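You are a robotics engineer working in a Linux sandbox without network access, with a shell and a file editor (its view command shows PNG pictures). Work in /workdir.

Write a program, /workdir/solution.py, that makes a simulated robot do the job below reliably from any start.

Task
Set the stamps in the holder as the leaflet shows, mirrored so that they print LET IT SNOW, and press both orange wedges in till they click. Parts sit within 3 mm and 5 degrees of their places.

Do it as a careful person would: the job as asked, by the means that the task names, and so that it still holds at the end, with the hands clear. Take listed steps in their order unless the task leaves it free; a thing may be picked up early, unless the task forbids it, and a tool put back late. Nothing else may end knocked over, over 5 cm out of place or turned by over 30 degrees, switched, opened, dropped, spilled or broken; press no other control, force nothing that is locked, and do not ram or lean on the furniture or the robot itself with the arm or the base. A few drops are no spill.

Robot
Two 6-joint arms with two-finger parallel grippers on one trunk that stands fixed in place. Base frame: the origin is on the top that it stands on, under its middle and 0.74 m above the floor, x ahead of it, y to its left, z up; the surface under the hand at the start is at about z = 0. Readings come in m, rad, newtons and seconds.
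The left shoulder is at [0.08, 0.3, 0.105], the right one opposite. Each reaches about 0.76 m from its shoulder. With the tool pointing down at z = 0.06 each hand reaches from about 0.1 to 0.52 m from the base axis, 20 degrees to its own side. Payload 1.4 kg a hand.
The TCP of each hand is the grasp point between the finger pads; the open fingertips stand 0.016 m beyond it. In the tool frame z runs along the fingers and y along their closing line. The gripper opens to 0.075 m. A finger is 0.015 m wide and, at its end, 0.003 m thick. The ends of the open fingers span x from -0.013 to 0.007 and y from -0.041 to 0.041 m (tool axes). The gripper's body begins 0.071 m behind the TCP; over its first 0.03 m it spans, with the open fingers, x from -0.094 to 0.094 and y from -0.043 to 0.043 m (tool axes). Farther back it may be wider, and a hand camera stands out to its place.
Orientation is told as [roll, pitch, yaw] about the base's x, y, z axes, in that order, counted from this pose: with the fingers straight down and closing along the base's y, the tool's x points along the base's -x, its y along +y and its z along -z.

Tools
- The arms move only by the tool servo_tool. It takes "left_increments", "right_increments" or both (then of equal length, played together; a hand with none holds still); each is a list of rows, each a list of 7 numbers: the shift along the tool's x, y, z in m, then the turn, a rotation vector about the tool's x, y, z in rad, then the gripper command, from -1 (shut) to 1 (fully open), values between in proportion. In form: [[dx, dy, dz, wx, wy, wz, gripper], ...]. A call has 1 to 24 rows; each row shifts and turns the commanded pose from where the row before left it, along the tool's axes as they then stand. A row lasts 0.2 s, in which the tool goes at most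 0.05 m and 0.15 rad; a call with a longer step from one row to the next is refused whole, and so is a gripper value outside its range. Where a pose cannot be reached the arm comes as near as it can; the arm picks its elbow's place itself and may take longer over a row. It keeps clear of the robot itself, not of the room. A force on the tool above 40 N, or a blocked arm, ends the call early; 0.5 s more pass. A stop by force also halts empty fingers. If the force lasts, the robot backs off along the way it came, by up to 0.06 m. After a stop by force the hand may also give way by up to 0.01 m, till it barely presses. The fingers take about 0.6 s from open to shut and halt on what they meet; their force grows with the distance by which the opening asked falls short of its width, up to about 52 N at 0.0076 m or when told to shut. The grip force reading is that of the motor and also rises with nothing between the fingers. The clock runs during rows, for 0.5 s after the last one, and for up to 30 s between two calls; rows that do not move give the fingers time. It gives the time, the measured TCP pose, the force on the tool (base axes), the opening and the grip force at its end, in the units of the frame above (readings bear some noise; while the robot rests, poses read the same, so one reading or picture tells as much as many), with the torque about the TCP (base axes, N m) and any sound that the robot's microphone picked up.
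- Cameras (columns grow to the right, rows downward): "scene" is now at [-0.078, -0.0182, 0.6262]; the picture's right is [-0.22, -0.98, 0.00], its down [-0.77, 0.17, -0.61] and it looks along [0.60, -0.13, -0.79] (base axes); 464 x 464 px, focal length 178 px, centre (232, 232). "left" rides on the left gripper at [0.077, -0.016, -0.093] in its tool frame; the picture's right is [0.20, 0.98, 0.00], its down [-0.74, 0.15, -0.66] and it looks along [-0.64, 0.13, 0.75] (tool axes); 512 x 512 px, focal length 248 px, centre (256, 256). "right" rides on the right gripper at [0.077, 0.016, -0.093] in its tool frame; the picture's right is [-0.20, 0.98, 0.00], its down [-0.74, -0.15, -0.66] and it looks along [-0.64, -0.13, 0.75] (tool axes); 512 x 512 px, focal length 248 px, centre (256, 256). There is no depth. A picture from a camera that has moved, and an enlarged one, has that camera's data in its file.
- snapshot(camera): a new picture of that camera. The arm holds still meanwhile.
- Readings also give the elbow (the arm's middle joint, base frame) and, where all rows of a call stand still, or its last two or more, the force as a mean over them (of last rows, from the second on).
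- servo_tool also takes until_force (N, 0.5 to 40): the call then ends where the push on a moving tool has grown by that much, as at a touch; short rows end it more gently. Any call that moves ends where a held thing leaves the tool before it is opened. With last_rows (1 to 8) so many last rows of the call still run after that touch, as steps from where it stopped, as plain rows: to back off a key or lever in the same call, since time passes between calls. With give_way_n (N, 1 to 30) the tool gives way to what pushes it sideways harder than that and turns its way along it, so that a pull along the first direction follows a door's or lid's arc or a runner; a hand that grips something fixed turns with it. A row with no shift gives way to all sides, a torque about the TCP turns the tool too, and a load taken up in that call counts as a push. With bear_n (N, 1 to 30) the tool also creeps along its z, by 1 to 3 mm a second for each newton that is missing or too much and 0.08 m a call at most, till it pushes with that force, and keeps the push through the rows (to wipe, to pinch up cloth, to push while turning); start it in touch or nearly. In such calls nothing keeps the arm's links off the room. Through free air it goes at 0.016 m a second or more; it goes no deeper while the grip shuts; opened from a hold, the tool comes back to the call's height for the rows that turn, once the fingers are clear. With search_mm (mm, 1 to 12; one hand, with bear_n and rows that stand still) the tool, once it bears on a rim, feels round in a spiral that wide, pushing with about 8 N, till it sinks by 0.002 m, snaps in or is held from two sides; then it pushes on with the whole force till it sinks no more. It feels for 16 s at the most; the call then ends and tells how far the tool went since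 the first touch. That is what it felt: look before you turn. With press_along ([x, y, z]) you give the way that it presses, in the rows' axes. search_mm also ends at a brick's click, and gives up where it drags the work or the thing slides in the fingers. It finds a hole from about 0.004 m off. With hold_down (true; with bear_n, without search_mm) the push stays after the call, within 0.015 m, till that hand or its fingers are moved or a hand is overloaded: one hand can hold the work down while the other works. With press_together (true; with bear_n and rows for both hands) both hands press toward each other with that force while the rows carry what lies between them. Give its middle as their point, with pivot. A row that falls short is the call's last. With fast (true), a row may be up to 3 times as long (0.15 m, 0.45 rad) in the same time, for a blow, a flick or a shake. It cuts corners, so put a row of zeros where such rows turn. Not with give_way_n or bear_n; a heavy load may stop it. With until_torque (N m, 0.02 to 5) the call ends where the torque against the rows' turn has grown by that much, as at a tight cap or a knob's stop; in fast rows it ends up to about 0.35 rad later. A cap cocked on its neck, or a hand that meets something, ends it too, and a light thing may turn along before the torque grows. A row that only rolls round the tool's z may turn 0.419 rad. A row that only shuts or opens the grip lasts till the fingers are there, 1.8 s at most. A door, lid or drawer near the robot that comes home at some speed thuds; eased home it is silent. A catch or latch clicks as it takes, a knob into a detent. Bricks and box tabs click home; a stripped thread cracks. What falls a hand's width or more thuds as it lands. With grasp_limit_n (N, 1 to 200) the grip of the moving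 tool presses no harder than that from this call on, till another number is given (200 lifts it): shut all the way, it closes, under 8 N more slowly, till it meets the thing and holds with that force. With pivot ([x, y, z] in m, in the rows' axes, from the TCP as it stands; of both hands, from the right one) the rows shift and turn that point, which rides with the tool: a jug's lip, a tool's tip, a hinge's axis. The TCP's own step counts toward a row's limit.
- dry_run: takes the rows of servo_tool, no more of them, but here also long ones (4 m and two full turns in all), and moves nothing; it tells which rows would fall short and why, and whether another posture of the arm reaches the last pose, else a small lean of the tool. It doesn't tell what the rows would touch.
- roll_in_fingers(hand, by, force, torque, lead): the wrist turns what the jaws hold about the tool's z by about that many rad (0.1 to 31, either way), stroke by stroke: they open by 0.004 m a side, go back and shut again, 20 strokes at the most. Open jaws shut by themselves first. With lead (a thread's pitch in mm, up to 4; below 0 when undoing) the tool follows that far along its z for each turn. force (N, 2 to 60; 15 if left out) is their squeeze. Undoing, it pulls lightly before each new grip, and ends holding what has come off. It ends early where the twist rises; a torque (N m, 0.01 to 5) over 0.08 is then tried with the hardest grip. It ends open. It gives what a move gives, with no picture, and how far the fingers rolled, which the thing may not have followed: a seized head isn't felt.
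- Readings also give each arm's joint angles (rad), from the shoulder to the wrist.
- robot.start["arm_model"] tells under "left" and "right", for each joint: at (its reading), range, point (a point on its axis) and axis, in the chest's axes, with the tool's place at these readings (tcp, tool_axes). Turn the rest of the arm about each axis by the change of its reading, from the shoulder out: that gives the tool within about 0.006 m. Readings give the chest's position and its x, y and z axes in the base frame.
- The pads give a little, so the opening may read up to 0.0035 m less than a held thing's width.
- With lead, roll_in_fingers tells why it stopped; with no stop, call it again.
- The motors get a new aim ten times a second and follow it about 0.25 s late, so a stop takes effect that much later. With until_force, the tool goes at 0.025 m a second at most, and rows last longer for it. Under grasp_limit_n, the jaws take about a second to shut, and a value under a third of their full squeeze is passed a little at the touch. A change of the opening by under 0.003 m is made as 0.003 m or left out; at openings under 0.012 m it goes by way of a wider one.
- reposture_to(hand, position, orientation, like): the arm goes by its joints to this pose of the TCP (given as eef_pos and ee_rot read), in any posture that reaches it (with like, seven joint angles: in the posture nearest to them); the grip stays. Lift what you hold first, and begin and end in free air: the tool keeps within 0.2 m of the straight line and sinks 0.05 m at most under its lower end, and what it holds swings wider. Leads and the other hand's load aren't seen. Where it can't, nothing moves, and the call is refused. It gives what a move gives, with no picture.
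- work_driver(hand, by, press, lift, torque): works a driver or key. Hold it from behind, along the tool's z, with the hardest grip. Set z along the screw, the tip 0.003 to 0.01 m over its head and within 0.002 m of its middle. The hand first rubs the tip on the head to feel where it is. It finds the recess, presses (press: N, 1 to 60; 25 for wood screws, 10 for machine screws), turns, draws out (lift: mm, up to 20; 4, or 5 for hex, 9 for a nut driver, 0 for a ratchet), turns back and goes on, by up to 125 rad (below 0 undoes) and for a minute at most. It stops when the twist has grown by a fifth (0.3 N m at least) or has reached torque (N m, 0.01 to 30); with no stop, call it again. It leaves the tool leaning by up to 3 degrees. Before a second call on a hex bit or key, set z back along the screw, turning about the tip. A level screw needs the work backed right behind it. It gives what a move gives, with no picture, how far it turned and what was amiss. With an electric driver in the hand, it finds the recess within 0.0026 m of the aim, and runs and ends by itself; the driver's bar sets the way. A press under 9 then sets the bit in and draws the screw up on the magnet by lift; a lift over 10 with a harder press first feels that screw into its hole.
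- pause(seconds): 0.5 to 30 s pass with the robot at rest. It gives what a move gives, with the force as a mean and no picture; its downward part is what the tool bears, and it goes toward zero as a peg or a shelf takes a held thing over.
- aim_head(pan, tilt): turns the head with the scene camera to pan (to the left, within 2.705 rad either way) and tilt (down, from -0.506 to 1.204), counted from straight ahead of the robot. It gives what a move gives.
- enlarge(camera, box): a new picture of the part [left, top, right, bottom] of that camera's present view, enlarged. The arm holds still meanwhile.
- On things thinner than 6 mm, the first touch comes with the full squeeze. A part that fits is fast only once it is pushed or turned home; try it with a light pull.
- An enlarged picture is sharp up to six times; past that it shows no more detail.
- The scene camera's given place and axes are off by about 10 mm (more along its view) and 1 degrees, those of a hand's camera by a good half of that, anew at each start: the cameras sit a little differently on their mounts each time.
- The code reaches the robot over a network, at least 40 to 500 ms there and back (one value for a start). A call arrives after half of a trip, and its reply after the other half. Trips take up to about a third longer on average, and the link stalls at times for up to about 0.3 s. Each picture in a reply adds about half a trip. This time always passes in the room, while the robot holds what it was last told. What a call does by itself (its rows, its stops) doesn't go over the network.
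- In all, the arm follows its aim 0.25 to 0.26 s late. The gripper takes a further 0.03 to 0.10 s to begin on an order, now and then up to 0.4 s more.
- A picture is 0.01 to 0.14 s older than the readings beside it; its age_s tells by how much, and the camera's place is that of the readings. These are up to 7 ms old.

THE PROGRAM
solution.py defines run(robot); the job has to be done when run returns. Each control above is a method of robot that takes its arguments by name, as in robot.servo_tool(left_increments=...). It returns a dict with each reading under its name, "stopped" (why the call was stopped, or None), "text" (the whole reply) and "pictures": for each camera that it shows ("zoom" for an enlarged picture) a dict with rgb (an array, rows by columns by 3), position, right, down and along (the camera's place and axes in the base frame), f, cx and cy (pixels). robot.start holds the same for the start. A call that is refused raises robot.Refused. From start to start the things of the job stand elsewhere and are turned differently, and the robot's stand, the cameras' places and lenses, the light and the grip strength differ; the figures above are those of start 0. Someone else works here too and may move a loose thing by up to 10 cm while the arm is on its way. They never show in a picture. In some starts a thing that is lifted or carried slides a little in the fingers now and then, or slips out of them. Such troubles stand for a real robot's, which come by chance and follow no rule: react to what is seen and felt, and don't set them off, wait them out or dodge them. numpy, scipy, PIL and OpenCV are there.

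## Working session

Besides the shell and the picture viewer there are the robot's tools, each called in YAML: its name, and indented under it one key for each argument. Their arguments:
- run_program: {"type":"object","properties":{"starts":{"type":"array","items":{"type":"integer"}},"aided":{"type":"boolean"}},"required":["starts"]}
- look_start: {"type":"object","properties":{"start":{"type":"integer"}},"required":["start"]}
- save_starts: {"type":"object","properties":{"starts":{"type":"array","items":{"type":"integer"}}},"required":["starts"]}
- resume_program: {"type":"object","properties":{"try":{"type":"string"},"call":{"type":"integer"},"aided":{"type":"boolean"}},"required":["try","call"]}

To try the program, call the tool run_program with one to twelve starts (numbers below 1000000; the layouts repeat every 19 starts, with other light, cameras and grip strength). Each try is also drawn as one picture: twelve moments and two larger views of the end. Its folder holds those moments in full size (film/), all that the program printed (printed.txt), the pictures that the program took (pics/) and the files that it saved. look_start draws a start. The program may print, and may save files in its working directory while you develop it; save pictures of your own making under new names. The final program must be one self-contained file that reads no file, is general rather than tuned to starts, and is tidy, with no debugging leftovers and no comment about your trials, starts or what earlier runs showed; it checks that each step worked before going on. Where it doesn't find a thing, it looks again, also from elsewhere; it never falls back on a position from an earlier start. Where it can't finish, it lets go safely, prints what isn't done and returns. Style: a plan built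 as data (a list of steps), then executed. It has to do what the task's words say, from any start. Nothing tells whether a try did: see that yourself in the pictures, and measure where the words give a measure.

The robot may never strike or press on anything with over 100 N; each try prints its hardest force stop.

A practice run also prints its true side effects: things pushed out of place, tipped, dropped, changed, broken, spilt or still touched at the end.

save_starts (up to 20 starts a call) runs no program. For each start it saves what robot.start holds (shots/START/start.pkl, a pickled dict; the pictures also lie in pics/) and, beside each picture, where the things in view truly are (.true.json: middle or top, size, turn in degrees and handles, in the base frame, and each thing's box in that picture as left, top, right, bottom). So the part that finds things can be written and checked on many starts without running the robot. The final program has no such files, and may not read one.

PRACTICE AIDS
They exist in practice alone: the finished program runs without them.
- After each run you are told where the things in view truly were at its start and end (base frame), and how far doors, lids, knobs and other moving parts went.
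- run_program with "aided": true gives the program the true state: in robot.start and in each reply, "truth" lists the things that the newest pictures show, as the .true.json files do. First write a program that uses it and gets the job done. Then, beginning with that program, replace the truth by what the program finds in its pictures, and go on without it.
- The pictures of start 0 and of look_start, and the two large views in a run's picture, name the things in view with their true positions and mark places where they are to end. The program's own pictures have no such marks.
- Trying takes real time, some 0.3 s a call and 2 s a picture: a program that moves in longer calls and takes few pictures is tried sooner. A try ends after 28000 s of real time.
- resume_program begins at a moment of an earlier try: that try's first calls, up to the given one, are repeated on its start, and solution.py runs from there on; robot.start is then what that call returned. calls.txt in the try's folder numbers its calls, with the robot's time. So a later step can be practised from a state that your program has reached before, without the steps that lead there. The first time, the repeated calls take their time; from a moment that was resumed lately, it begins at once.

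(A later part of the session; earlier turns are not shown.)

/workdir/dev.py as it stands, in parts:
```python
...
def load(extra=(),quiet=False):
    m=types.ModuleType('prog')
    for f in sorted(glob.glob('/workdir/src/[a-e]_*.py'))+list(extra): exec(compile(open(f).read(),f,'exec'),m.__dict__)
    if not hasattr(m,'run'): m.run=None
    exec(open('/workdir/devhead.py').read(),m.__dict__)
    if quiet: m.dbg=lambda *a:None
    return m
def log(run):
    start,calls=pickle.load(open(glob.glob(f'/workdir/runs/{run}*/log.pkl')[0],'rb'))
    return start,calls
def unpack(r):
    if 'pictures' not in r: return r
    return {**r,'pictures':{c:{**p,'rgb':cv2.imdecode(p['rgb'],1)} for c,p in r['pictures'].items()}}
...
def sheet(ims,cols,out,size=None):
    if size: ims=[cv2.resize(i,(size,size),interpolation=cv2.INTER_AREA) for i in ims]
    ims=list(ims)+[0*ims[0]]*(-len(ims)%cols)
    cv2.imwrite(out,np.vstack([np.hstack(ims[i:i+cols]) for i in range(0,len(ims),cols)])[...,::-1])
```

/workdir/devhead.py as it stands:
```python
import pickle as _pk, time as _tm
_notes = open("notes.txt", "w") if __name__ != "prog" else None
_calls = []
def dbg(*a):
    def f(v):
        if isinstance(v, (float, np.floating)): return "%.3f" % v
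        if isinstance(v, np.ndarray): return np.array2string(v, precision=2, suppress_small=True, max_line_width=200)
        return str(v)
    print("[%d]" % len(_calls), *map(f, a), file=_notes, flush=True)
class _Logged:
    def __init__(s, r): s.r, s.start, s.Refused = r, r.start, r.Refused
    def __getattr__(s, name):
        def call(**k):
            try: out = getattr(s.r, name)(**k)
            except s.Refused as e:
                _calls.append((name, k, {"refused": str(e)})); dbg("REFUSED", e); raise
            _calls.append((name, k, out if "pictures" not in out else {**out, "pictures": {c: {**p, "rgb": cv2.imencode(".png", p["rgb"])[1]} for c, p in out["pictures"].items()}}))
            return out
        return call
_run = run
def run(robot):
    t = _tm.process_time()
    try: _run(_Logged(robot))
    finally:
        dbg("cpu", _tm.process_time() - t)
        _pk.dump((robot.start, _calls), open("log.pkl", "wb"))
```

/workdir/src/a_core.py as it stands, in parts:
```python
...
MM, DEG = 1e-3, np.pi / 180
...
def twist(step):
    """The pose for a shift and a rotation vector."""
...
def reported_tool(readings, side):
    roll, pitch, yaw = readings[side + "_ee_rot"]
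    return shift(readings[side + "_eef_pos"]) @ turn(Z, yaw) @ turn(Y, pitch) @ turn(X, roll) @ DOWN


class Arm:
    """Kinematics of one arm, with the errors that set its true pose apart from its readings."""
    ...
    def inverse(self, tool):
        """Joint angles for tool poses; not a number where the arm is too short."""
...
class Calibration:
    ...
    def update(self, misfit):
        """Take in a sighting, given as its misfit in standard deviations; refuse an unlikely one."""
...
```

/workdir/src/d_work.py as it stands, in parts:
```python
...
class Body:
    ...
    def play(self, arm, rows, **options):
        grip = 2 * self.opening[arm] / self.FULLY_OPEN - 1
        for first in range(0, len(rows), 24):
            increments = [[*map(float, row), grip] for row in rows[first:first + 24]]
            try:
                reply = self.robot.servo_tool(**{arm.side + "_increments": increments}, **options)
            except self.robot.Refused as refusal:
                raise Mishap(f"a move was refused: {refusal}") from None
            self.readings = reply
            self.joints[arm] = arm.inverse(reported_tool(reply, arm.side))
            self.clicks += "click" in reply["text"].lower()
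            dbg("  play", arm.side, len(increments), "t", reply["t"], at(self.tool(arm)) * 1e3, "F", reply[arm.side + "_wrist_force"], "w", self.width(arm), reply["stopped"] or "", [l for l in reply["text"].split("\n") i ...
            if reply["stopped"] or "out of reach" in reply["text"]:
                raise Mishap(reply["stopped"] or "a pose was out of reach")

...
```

```bash
cd /workdir && grep -v "  play" runs/007_start8/notes.txt | grep -v -E "part\?|moved|find_holder|rim share" | cut -c1-200 | head -120; tail -45 runs/007_start8/notes.txt | cut -c1-180
```

```text
[0] ===== clear the view
[2] ===== find the holder
[4] scene error [ 8.35  0.54  4.24  0.1  -0.68  0.38]
[5] ===== calibrate the right arm
[7] update 3.011 [  4.29   5.79 -11.22  -9.22  -1.1    1.57]
[7] tips [-201.97  -99.04  343.66 -206.33]
[9] update 3.132 [-10.68  -3.14   2.61  -0.13   4.85   0.83]
[9] tips [-203.34  -98.98  345.84 -206.12]
[11] update 17.702 [ 3.76 -5.36  1.25  6.09  2.74  1.42]
[11] tips [-122.05  -85.67  344.74 -204.9 ]
[14] update 16.762 [ 0.98 -1.89 -0.06 -0.44 -7.03 -1.42]
[14] tips None
[16] update 3.680 [ 2.43  0.7   0.13  0.27  0.31 -0.  ]
[16] tips [-204.77  -94.27  345.19 -205.71]
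[18] update 0.993 [-0.01  0.27 -1.23  0.1   0.02  0.39]
[18] tips None
[18] before tips [-0.82  0.53 -0.74 -0.96 -1.76  0.   -0.01 -0.01  0.57  0.48 -9.27  5.22 -5.67  0.47 -0.11  0.08]
[18] update 21.363 [-5.4  -2.55  0.39  0.45]
[18] errors [-0.77  0.43 -0.53 -1.09 -1.76 -0.15 -0.   -0.01  0.57  0.52 -9.72  4.86 -6.88  0.36 -0.26  0.42] [ 262.43 -168.18   27.  ]
[19] ===== calibrate the left arm
[22] update 1.513 [ -7.36 -11.88   7.57  -6.5    4.82   1.97]
[22] tips [-272.18 -151.38  277.43  -53.96]
[24] update 1.757 [-9.35 -2.61 -0.23  0.09  2.1  -1.19]
[24] tips [-273.03 -148.04  275.77  -54.21]
[27] update 4.387 [ 3.18  0.05 -1.53 -0.6  -2.48  0.74]
[27] tips None
[30] update 4.566 [-1.07  1.43 -1.77 -1.39  0.77  0.21]
[30] tips [-270.77 -154.07  292.08  -74.5 ]
[32] update 9.361 [-3.35  0.88 -3.82  2.03  2.35 -0.47]
[32] tips [-270.78 -153.34  277.62  -53.33]
[34] update 7.050 [ 3.4   0.19  0.73 -0.03  1.72  0.44]
[34] tips [-271.18 -153.89  277.43  -53.79]
[34] before tips [ 0.45 -0.08  0.16  0.05 -1.39  0.96  0.04  0.07  0.6   0.5  -1.46 -2.72 -4.07  0.24  0.03  0.17]
[34] update 20.734 [1.13 3.6  6.72 2.29]
[34] errors [ 0.42  0.11  0.44 -0.21 -1.41  0.82  0.04  0.04  0.58  0.48  0.11 -1.43 -5.8   0.21 -0.15  0.16] [ 260.62 -166.55   27.  ]
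[36] ===== find the parts
[38] scene error [ 2.55 -1.92  5.56  0.1  -0.92 -0.05]
[40] leads 7
[41] leads 13
[43]   is N [0.97 0.97 0.69] up [0. 0. 1.] yaw 67.626
[45]   is I [0.99 0.99 0.78] up [-0. -0.  1.] yaw -80.229
[47]   is * [0.87 0.87 0.67] up [-0. -0.  1.] yaw 73.038
[49]   is E [0.97 0.77 0.77] up [ 0. -0.  1.] yaw -244.987
[51]   is T [0.97 0.8  0.8 ] up [-0. -0.  1.] yaw -206.095
[53]   is wedge [0. 0. 0.] up [0. 1. 0.] yaw -207.462
[53]   is W [0.92 0.69 0.65] up [-0. -0.  1.] yaw -194.461
[55]   is wedge [0. 0. 0.] up [0. 1. 0.] yaw -43.720
[57]   is L [0.98 0.75 0.59] up [-0.  0.  1.] yaw -89.131
[59]   is * [0.89 0.89 0.69] up [-0. -0.  1.] yaw -0.201
[61]   is T [0.98 0.8  0.8 ] up [-0. -0.  1.] yaw -83.729
[61]   is L [0.91 0.68 0.57] up [-0.  0.  1.] yaw -89.121
[63]   is * [0.88 0.88 0.69] up [-0.  0.  1.] yaw 17.260
[65]   is O [0.97 0.97 0.91] up [0. 0. 1.] yaw -146.687
[67]   is S [0.96 0.92 0.75] up [-0. -0.  1.] yaw 30.869
[67] parts [('N', [348.0, -459.0, 21.0], 1.0), ('I', [161.0, -415.0, 22.0], 1.0), ('*', [230.0, -410.0, 23.0], 1.0), ('E', [159.0, -347.0, 23.0], 1.0), ('T', [280.0, -323.0, 21.0], 1.0), ('wedge', [39
[67] ===== set L in row 1
[67] PICK L right -0.000 [282.54 -13.45  39.56] tilt -0.000
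[69]   is L [0.99 0.76 0.59] up [-0.  0.  1.] yaw -89.480
[70]   off [ 0.39  3.26 -0.21  0.15  0.33 -0.25]
[71]   off [-0.23 -1.46 -1.5   0.09 -0.29  0.43]
[72]   off [ 1.41  1.29  1.14 -0.08 -0.01  0.15]
[74]   off [-0.68 -0.76 -1.31 -0.01 -0.01 -0.14]
[75]   off [-0.09 -0.25  0.89 -0.01 -0.02 -0.25]
[77]   off [ 0.59 -1.12  2.97 -0.07  0.21  0.15]
[79]   holder 0.908 [ 1.4  -0.23 -0.8  -0.16  0.29  0.1 ]
[79]   grasp 0.761 [ -0.24  -2.7    1.86 -10.54  -0.07   0.03]
[80]   off [-0.55  0.46 -3.46 -0.04 -0.04 -0.38]
[81]   off [-0.16  0.92  1.08 -0.1   0.06  0.02]
[82]   off [ 0.66  0.37  0.79 -0.17 -0.28  0.18]
[84]   holder 0.921 [ 1.18  0.58 -1.29 -0.11  0.35  0.2 ]
[84]   grasp 0.947 [ 0.02  3.8  -2.33 -9.56 -0.03  0.03]
[84]   aim [ 0.63  3.45 -2.45 -9.46  0.06  0.06]
[85]   off [ 0.15  0.12 -1.6   0.64  0.33 -0.1 ]
[86]   off [-0.07  0.62  0.12 -0.13 -0.07 -0.26]
[87]   off [ 0.2   0.31  0.25 -0.17 -0.07 -0.04]
[88]   holder 0.934 [ 1.23  0.31 -1.4  -0.12  0.4   0.08]
[88]   grasp 0.557 [ 0.3  -1.09  0.97  1.39 -0.    0.  ]
[88]   aim [ 0.96  0.77 -0.47  0.03  0.22  0.22]
[89]   off [ 0.44  0.13 -0.62 -0.   -0.08 -0.01]
[90]   off [-0.01  0.22 -0.34 -0.14 -0.08 -0.06]
[91]   holder 0.940 [ 1.2   0.02 -1.45 -0.13  0.43  0.09]
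[91]   grasp 0.587 [ 0.01  7.31 -3.92 17.07 -0.05 -0.03]
[91]   aim [ 0.97  0.51 -0.01  0.04  0.15  0.1 ]
[92]   off [ 0.05  1.05 -0.24  0.37 -0.16  0.19]
[93]   off [-0.51  0.24  0.3   0.17 -0.1  -0.07]
[94]   off [-0.88  0.37  0.58  0.06  0.18 -0.17]
[96]   holder 0.941 [ 1.45 -0.43 -1.2  -0.13  0.46 -0.02]
[96]   grasp 0.580 [ 0.11  7.52 -4.16 16.82 -0.02 -0.03]
[96]   aim [ 1.69  0.05  0.2  -0.26  0.26  0.09]
[97]   off [ 0.76  1.51 -0.09  0.01 -0.04  0.2 ]
[98]   off [ 0.17  1.02  0.68 -0.12  0.02 -0.01]
[99]   off [ 0.81 -0.1   0.01 -0.02  0.02  0.09]
[101]   off [-2.85  0.74 -5.16  0.07  0.01  0.09]
[101] MISHAP the part stands on the rim
[102]   off [ 1.77 -1.1   4.8   0.19  0.01 -0.28]
[102] PUT 1.190 [ 0.3  -0.02  0.01] -20.000
[104]   grasp 0.885 [-0.08  1.75 -0.19  3.02 -0.02  0.  ]
[105]   off [-2.33 -0.7  -0.29  0.35  0.18  0.17]
[106]   off [-0.31 -1.37  0.56  0.06  0.06  0.45]
[107]   off [ 1.47  0.64  1.4  -0.05  0.06  0.12]
[109]   off [-0.91  1.07 -2.21  0.02  0.    0.01]
[111]   off [ 0.6  -0.47  1.51 -0.01 -0.   -0.22]
[111] PICK L right 0.000 [295.81 -23.55  38.93] tilt -0.000
[113]   is L [0.98 0.76 0.59] up [0. 0. 1.] yaw -89.517
[114]   off [ 0.39  0.87 -1.24 -0.13 -0.03  0.4 ]
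[115]   off [-0.3  -0.03  1.    0.04  0.2   0.29]
[116]   off [ 1.36 -0.16 -0.37 -0.    0.19  0.  ]
[117]   off [-0.43 -0.66  1.1   0.05 -0.04 -0.  ]
[118]   off [-0.14  0.15  1.1   0.05 -0.04 -0.12]
[120]   off [-0.17  0.31  1.07 -0.06  0.08 -0.23]
[122]   holder 0.895 [ 1.5   0.06 -0.8  -0.14  0.33  0.04]
[122]   grasp 0.838 [-0.16 -2.59  1.84 -4.78 -0.05  0.06]
[123]   off [ 1.9   0.2  -1.09 -0.04 -0.3  -0.04]
[124]   off [ 0.47  0.01  0.26 -0.17 -0.18 -0.14]
[125]   holder 0.894 [ 0.96  1.11 -1.42 -0.11  0.36  0.2 ]
[125]   grasp 0.888 [-0.51  2.02 -1.78  7.51  0.01 -0.04]
[125]   aim [ 1.02  1.01 -1.64  7.62  0.2  -0.02]
[126]   off [-0.63  0.25  0.11  0.51 -0.24 -0.22]
[127]   off [ 0.43  0.53  0.9  -0.18  0.27  0.04]
[128]   off [ 0.3  -0.38 -0.14 -0.07  0.15  0.15]
[118]   off [-0.14  0.15  1.1   0.05 -0.04 -0.12]
[119]   play right 1 t 197.600 [297.23 -20.8   37.58] F [-0.3, -0.1, 0.1] w 0.023  
[120]   play right 5 t 199.300 [297.07 -20.57  77.54] F [0.6, 0.2, -2.0] w 0.023  
[120]   off [-0.17  0.31  1.07 -0.06  0.08 -0.23]
[121]   play right 8 t 201.600 [ 282.91 -234.26   78.42] F [2.3, 0.6, 1.7] w 0.023  
[122]   holder 0.895 [ 1.5   0.06 -0.8  -0.14  0.33  0.04]
[122]   grasp 0.838 [-0.16 -2.59  1.84 -4.78 -0.05  0.06]
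[123]   play right 7 t 204.100 [ 285.66 -236.13   55.74] F [-0.6, 0.0, 2.1] w 0.023  
[123]   off [ 1.9   0.2  -1.09 -0.04 -0.3  -0.04]
[124]   play right 2 t 205.100 [ 285.82 -234.59   54.51] F [0.6, -0.5, 1.3] w 0.023  
[124]   off [ 0.47  0.01  0.26 -0.17 -0.18 -0.14]
[125]   holder 0.894 [ 0.96  1.11 -1.42 -0.11  0.36  0.2 ]
[125]   grasp 0.888 [-0.51  2.02 -1.78  7.51  0.01 -0.04]
[125]   aim [ 1.02  1.01 -1.64  7.62  0.2  -0.02]
[126]   play right 3 t 206.800 [ 285.73 -232.35   56.11] F [-0.2, -0.8, -0.2] w 0.023  
[126]   off [-0.63  0.25  0.11  0.51 -0.24 -0.22]
[127]   play right 2 t 208.000 [ 285.46 -233.45   55.38] F [-1.6, -1.0, -0.5] w 0.023  
[127]   off [ 0.43  0.53  0.9  -0.18  0.27  0.04]
[128]   play right 2 t 209.100 [ 286.37 -233.26   56.41] F [-1.6, -0.4, -1.2] w 0.023  
[128]   off [ 0.3  -0.38 -0.14 -0.07  0.15  0.15]
[129]   holder 0.940 [ 1.45 -0.45 -1.08  0.05  0.14 -0.08]
[129]   grasp 1.031 [ 0.01 -3.71  4.65 -8.52 -0.01  0.02]
[129]   aim [ 1.49 -1.93  4.41 -8.87  0.35  0.19]
[130]   play right 3 t 210.700 [ 284.29 -233.39   53.06] F [1.1, 0.8, 0.4] w 0.023  
[130]   off [ 0.52  1.74 -1.06  0.27  0.32  0.14]
[131]   play right 2 t 211.800 [ 285.46 -233.22   52.08] F [-1.2, 0.0, -1.0] w 0.023  
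[131]   off [ 0.46  0.57 -0.08  0.01 -0.08  0.31]
[132]   play right 2 t 212.800 [ 285.36 -231.8    51.66] F [-0.1, -1.0, -0.4] w 0.023  
[132]   off [-0.91  0.66  0.49 -0.52 -0.19 -0.08]
[133]   play right 2 t 213.900 [ 285.33 -232.1    51.47] F [1.9, -0.9, 0.4] w 0.023  
[134]   holder 0.922 [ 1.24  0.89 -1.39 -0.16  0.33  0.19]
[134]   grasp 0.947 [ 0.1   0.61 -0.7   0.19 -0.03  0.04]
[134]   aim [ 0.37  0.17 -1.21  0.39  0.01 -0.09]
[135]   play right 4 t 215.700 [ 285.23 -231.89   44.96] F [0.6, -0.1, 5.9] w 0.023  
[135]   off [ 0.01  0.85 -0.86  0.22 -0.47  0.18]
[136]   play right 6 t 217.600 [ 285.08 -234.04   44.2 ] F [0.5, 2.8, 19.7] w 0.023  
[136]   off [-1.9   1.03 -4.42  0.41 -0.64  0.23]
[137]   holder 0.902 [ 1.69 -0.94 -2.68 -0.31  0.46 -0.08]
[137]   grasp 1.099 [-0.06 -0.77  0.68 -0.61 -0.04  0.03]
[137]   seated [ 0.19  2.33  5.95  0.13 -0.47  0.07]
[138]   play right 1 t 218.900 [ 285.32 -234.53   42.29] F [-1.7, 2.4, 12.5] w 0.034  
[139]   play right 4 t 220.400 [ 285.95 -235.56   71.04] F [1.0, 0.8, -1.2] w 0.034  
[139]   off [ 1.35 -0.34  3.13  0.04  0.29 -0.39]
[140]   holder 0.956 [ 1.71 -0.54 -0.82 -0.26  0.27  0.04]
[140] cpu 17.415
```

```bash
cd /workdir && python3 - <<'E'
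from dev import *
st,calls=log('007')
ims=[]
for i in (79,84,96,122,137,140):
    p=list(unpack(calls[i-1][2])['pictures'].values())[0]
    ims.append(p['rgb'])
ims2=[cv2.resize(i[150:320,180:350],(512,512),interpolation=cv2.INTER_CUBIC) for i in ims]
sheet([ims[1],ims[4],ims[5]]+[ims2[0],ims2[1],ims2[4]],3,'pics/a.png')
E
```

```text
(no output)
```

View /workdir/pics/a.png

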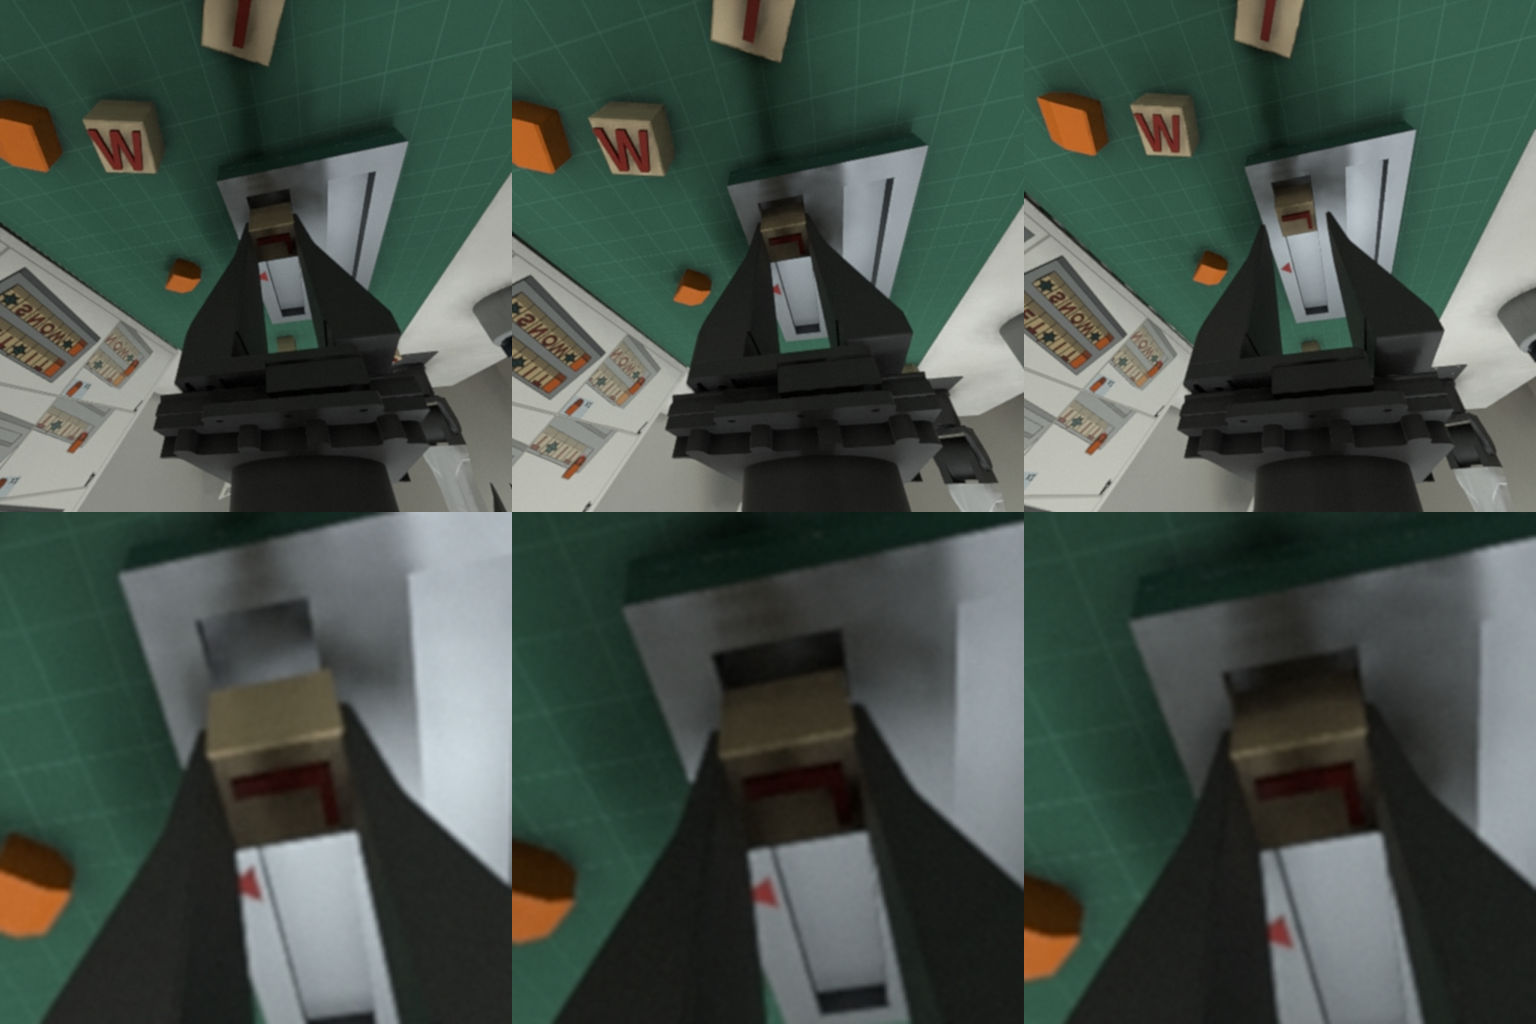

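```bash
cd /workdir && cat > t3.py <<'E'
from dev import *
m=load();globals().update({k:v for k,v in m.__dict__.items() if k[0]!='_'})
st,calls=log(sys.argv[1])
arms={h:Arm(h,st) for h in('left','right')}
cmd={h:reported_tool(st,h) for h in arms};prev={h:arms[h].inverse(cmd[h]) for h in arms}
for i,(n,k,r) in enumerate(calls):
    if n!='servo_tool': continue
    h='left' if 'left_increments' in k else 'right';a=arms[h]
    q0=a.inverse(cmd[h])
    for row in k[h+'_increments']: cmd[h]=cmd[h]@twist(row[:6])
    qc=a.inverse(cmd[h]);q=a.inverse(reported_tool(r,h))
    if i+1>=int(sys.argv[2]) and i<int(sys.argv[3]): print(i+1,len(k[h+'_increments']),'dcmd',(qc-q0)/DEG,'dq',(q-prev[h])/DEG,'lag',(qc-q)/DEG)
    prev[h]=q
E
python3 t3.py 007 66 135 | cut -c1-170
```

```text
66 8 dcmd [-13.6   16.11 -26.78  -3.66   4.44 -45.93] dq [-13.84  15.95 -27.01  -3.18   4.48 -46.22] lag [ 0.25  0.06  0.23 -0.48  0.16  0.07]
68 14 dcmd [ -4.74 -20.98  35.66  -0.33 -14.02 -78.64] dq [ -4.69 -20.73  35.98  -1.   -13.83 -78.68] lag [ 0.2  -0.18 -0.08  0.2  -0.02  0.11]
70 3 dcmd [-0.41 -0.56  4.25 -3.63 -0.24 -0.06] dq [-0.03 -0.6   4.4  -3.45  0.1   0.09] lag [-0.18 -0.15 -0.23  0.01 -0.36 -0.04]
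71 2 dcmd [-0.51  0.34 -0.52 -0.02 -0.31 -0.26] dq [-0.74  0.28 -0.83  0.06 -0.4  -0.06] lag [ 0.05 -0.09  0.08 -0.06 -0.27 -0.24]
72 2 dcmd [ 0.23  0.05  0.31 -0.08  0.1  -0.2 ] dq [ 0.22 -0.29  1.09 -0.47  0.02 -0.06] lag [ 0.06  0.26 -0.7   0.33 -0.19 -0.38]
73 2 dcmd [ 0.01  0.35 -0.79  0.39  0.07 -0.14] dq [ 0.08  0.46 -1.21  0.55  0.08 -0.27] lag [-0.01  0.15 -0.28  0.17 -0.2  -0.26]
74 5 dcmd [-0.06  0.79  4.15 -4.78 -0.01  0.14] dq [-0.1   0.94  3.62 -4.4  -0.03 -0.04] lag [ 0.03 -0.    0.26 -0.22 -0.19 -0.08]
75 2 dcmd [ 0.03 -0.14  0.52 -0.38  0.02  0.17] dq [ 0.02 -0.08  0.63 -0.56  0.   -0.09] lag [ 0.04 -0.06  0.14 -0.04 -0.17  0.18]
76 1 dcmd [0. 0. 0. 0. 0. 0.] dq [0.02 0.03 0.02 0.04 0.07 0.02] lag [ 0.03 -0.1   0.13 -0.08 -0.24  0.16]
77 5 dcmd [-0.03 -1.47 -7.25  8.63 -0.05  0.22] dq [-0.18 -1.13 -7.05  8.31  0.01  0.23] lag [ 0.17 -0.44 -0.08  0.24 -0.3   0.15]
78 8 dcmd [-29.8  -32.61  39.56  -7.12  -0.09 -29.88] dq [-29.61 -32.67  39.82  -7.49  -0.07 -29.19] lag [-0.02 -0.37 -0.35  0.62 -0.32 -0.54]
80 7 dcmd [-7.06 -2.08  5.64 -6.58 -9.98 -7.29] dq [-7.07 -2.1   4.83 -5.72 -9.98 -7.74] lag [-0.01 -0.35  0.46 -0.24 -0.32 -0.09]
81 2 dcmd [ 0.01  0.36  0.52 -0.9   0.05  0.4 ] dq [ 0.17  0.35  0.77 -1.05  0.09  0.56] lag [-0.17 -0.34  0.21 -0.09 -0.36 -0.25]
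82 2 dcmd [-0.17  0.01 -0.25  0.15 -0.04 -0.17] dq [-0.49  0.06 -0.1   0.09 -0.37 -0.33] lag [ 0.15 -0.39  0.06 -0.03 -0.02 -0.09]
83 2 dcmd [ 0.33 -0.05 -0.15  0.06  0.34  0.16] dq [ 0.27 -0.17  0.06 -0.03  0.11  0.  ] lag [ 0.21 -0.27 -0.15  0.07  0.21  0.07]
85 3 dcmd [-8.12 -2.25  1.74  0.09 -9.7  -7.74] dq [-7.92 -2.55  1.71 -0.09 -9.16 -7.45] lag [ 0.01  0.02 -0.11  0.25 -0.33 -0.22]
86 2 dcmd [-0.16  0.73 -0.27  0.2  -0.45 -0.27] dq [-0.17  0.68 -0.2   0.32 -0.55 -0.57] lag [ 0.02  0.08 -0.18  0.13 -0.24  0.09]
87 2 dcmd [ 0.    0.06 -0.07 -0.12  0.09  0.3 ] dq [-0.08  0.16 -0.08 -0.   -0.02  0.12] lag [ 0.1  -0.02 -0.17  0.02 -0.14  0.27]
89 2 dcmd [-0.09 -0.53  0.34 -0.07  0.07  0.14] dq [-0.19 -0.16 -0.    0.06  0.02  0.02] lag [ 0.2  -0.39  0.18 -0.11 -0.08  0.39]
90 2 dcmd [ 0.21  0.07  0.04 -0.17  0.09  0.22] dq [ 0.11  0.11 -0.07  0.06 -0.02  0.02] lag [ 0.29 -0.43  0.28 -0.34  0.03  0.59]
92 2 dcmd [-0.02 -0.4   0.33 -0.1   0.07  0.08] dq [-0.03 -0.61  0.56 -0.46  0.03  0.4 ] lag [ 0.3  -0.22  0.06  0.02  0.07  0.26]
93 2 dcmd [ 0.06  0.6  -0.47  0.27  0.09 -0.27] dq [ 0.17  0.37 -0.24  0.04  0.03 -0.17] lag [ 0.19  0.   -0.17  0.25  0.13  0.16]
94 2 dcmd [-0.1   0.22 -0.22  0.23  0.06 -0.11] dq [ 0.31  0.09 -0.07  0.03  0.28  0.18] lag [-0.22  0.13 -0.32  0.46 -0.09 -0.13]
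95 2 dcmd [-0.41  0.13 -0.16  0.21 -0.22 -0.28] dq [-0.48  0.36 -0.49  0.49 -0.06 -0.29] lag [-0.16 -0.1   0.01  0.18 -0.24 -0.12]
97 2 dcmd [-0.11 -0.68  0.65 -0.27 -0.21 -0.  ] dq [-0.22 -0.55  0.59 -0.15 -0.21  0.03] lag [-0.04 -0.23  0.07  0.06 -0.24 -0.15]
98 2 dcmd [ 0.16  0.33 -0.32 -0.04  0.05 -0.04] dq [ 0.21  0.25 -0.1  -0.08  0.05 -0.04] lag [-0.1  -0.16 -0.15  0.09 -0.24 -0.16]
99 2 dcmd [-0.06  0.08 -0.22  0.04  0.   -0.01] dq [-0.24  0.14 -0.21  0.06  0.01 -0.12] lag [ 0.08 -0.22 -0.16  0.08 -0.24 -0.05]
100 2 dcmd [ 0.18 -0.07 -0.01 -0.02 -0.    0.11] dq [ 0.08  0.01 -0.19  0.04  0.02  0.12] lag [ 0.18 -0.29  0.02  0.02 -0.27 -0.07]
101 5 dcmd [ 0.11  0.48  1.73 -2.15 -0.03 -0.  ] dq [ 0.37 -0.12  0.85 -0.86  0.01  0.39] lag [-0.07  0.3   0.89 -1.28 -0.31 -0.46]
102 4 dcmd [-0.05 -1.59 -5.67  7.28 -0.   -0.05] dq [-0.03 -1.22 -4.77  5.8   0.04 -0.24] lag [-0.1  -0.07 -0.01  0.2  -0.35 -0.27]
103 7 dcmd [ 36.52  22.05 -21.94 -11.9    6.18  38.19] dq [ 36.13  21.18 -20.91 -11.79   5.48  37.17] lag [ 0.29  0.8  -1.04  0.1   0.35  0.75]
105 4 dcmd [ 0.11  2.23  5.28 -7.62  0.66  0.71] dq [ 0.33  2.85  4.26 -7.2   1.07  1.09] lag [ 0.08  0.19 -0.02 -0.32 -0.07  0.37]
106 2 dcmd [-0.31 -0.26  0.59 -0.16 -0.47 -0.51] dq [-0.43  0.1   0.22 -0.11 -0.41 -0.18] lag [ 0.19 -0.17  0.35 -0.37 -0.12  0.04]
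107 2 dcmd [ 0.11 -0.35  0.36 -0.04 -0.05 -0.33] dq [ 0.08 -0.38  0.82 -0.38 -0.06 -0.27] lag [ 0.23 -0.14 -0.11 -0.03 -0.11 -0.03]
108 2 dcmd [ 0.03  0.03 -0.46  0.34  0.01 -0.07] dq [ 0.09  0.07 -0.37  0.18  0.04  0.01] lag [ 0.17 -0.19 -0.2   0.13 -0.15 -0.1 ]
109 3 dcmd [-0.06  0.36  0.83 -1.16 -0.03 -0.07] dq [ 0.09  0.04  0.66 -0.72  0.02  0.09] lag [ 0.02  0.13 -0.04 -0.3  -0.2  -0.26]
110 1 dcmd [0. 0. 0. 0. 0. 0.] dq [ 0.01  0.15 -0.05 -0.02  0.   -0.17] lag [ 0.01 -0.02  0.01 -0.28 -0.2  -0.09]
111 4 dcmd [-0.02 -1.83 -5.22  7.05 -0.   -0.01] dq [-0.05 -1.68 -5.03  6.73 -0.02 -0.27] lag [ 0.04 -0.17 -0.18  0.05 -0.19  0.16]
112 7 dcmd [  6.71  15.31 -23.12  22.88  13.56   5.23] dq [  6.79  14.85 -22.76  22.4   13.41   5.02] lag [-0.04  0.29 -0.53  0.52 -0.04  0.37]
114 3 dcmd [ 0.17  1.2   2.73 -3.47  0.16  0.04] dq [ 0.01  1.43  2.14 -2.94  0.02  0.31] lag [ 0.11  0.06  0.06 -0.01  0.1   0.1 ]
115 2 dcmd [ 0.02  0.14  0.08 -0.28  0.13 -0.38] dq [ 0.08  0.39 -0.04 -0.27  0.28 -0.03] lag [ 0.06 -0.2   0.19 -0.02 -0.05 -0.25]
116 5 dcmd [-0.06  0.62  3.86 -4.62 -0.15 -0.34] dq [-0.15  0.53  3.94 -4.46 -0.03 -0.43] lag [ 0.15 -0.11  0.1  -0.18 -0.17 -0.16]
117 2 dcmd [ 0.09  0.09 -0.09 -0.16 -0.11  0.09] dq [ 0.06  0.25 -0.09 -0.38 -0.09  0.05] lag [ 0.18 -0.27  0.1   0.04 -0.19 -0.12]
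118 2 dcmd [ 0.03 -0.16 -0.    0.22 -0.02  0.03] dq [ 0.08 -0.17  0.27 -0.09  0.   -0.04] lag [ 0.13 -0.26 -0.16  0.35 -0.21 -0.06]
119 1 dcmd [0. 0. 0. 0. 0. 0.] dq [-0.01  0.09 -0.14  0.17  0.02  0.05] lag [ 0.14 -0.35 -0.03  0.18 -0.23 -0.1 ]
120 5 dcmd [-0.06 -1.35 -7.38  8.65 -0.04 -0.  ] dq [ 0.03 -1.3  -7.19  8.52 -0.04 -0.14] lag [ 0.05 -0.39 -0.21  0.31 -0.23  0.03]
121 8 dcmd [-28.13 -33.37  41.12  -7.83  -0.05 -27.87] dq [-27.63 -33.68  40.98  -7.72   0.08 -27.1 ] lag [-0.45 -0.09 -0.07  0.2  -0.37 -0.74]
123 7 dcmd [-3.23  0.06  4.81 -6.21 -4.5  -3.39] dq [-3.85  0.11  4.48 -5.89 -4.77 -4.06] lag [ 0.16 -0.14  0.25 -0.12 -0.09 -0.06]
124 2 dcmd [ 0.61  0.34 -0.06 -0.25  0.3   0.64] dq [ 0.36  0.37 -0.04 -0.2   0.06  0.24] lag [ 0.41 -0.18  0.24 -0.18  0.15  0.34]
126 3 dcmd [ 5.02  2.9  -1.93  2.04  7.02  4.98] dq [ 5.19  2.68 -1.7   1.48  7.06  4.86] lag [0.24 0.04 0.   0.39 0.1  0.45]
127 2 dcmd [-0.19  0.54 -0.51  0.53 -0.02  0.06] dq [-0.13  0.73 -0.43  0.55  0.14  0.17] lag [ 0.18 -0.15 -0.08  0.36 -0.06  0.34]
128 2 dcmd [-0.06 -0.19 -0.08 -0.02 -0.15 -0.11] dq [-0.1  -0.   -0.27  0.12 -0.05  0.  ] lag [ 0.23 -0.34  0.11  0.23 -0.16  0.23]
130 3 dcmd [-5.15 -4.13  3.47 -3.34 -7.94 -4.9 ] dq [-4.87 -4.29  3.47 -3.21 -7.54 -4.5 ] lag [-0.05 -0.18  0.11  0.1  -0.56 -0.18]
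131 2 dcmd [-0.28  0.58 -0.32 -0.1  -0.41 -0.44] dq [-0.4   0.42 -0.2  -0.1  -0.48 -0.24] lag [ 0.07 -0.03 -0.01  0.1  -0.49 -0.37]
132 2 dcmd [ 0.12  0.15 -0.12  0.    0.07 -0.19] dq [ 0.13  0.49 -0.36  0.33 -0.3  -0.3 ] lag [ 0.05 -0.37  0.23 -0.23 -0.11 -0.26]
133 2 dcmd [-0.02 -0.34  0.24 -0.33  0.37  0.11] dq [ 0.12 -0.32  0.36 -0.36  0.26  0.08] lag [-0.08 -0.38  0.12 -0.19 -0.   -0.24]
135 4 dcmd [ 0.27  0.56  1.26 -1.7   0.37  0.17] dq [ 0.08  0.37  1.21 -1.7   0.05  0.2 ] lag [ 0.11 -0.19  0.17 -0.19  0.32 -0.27]
```

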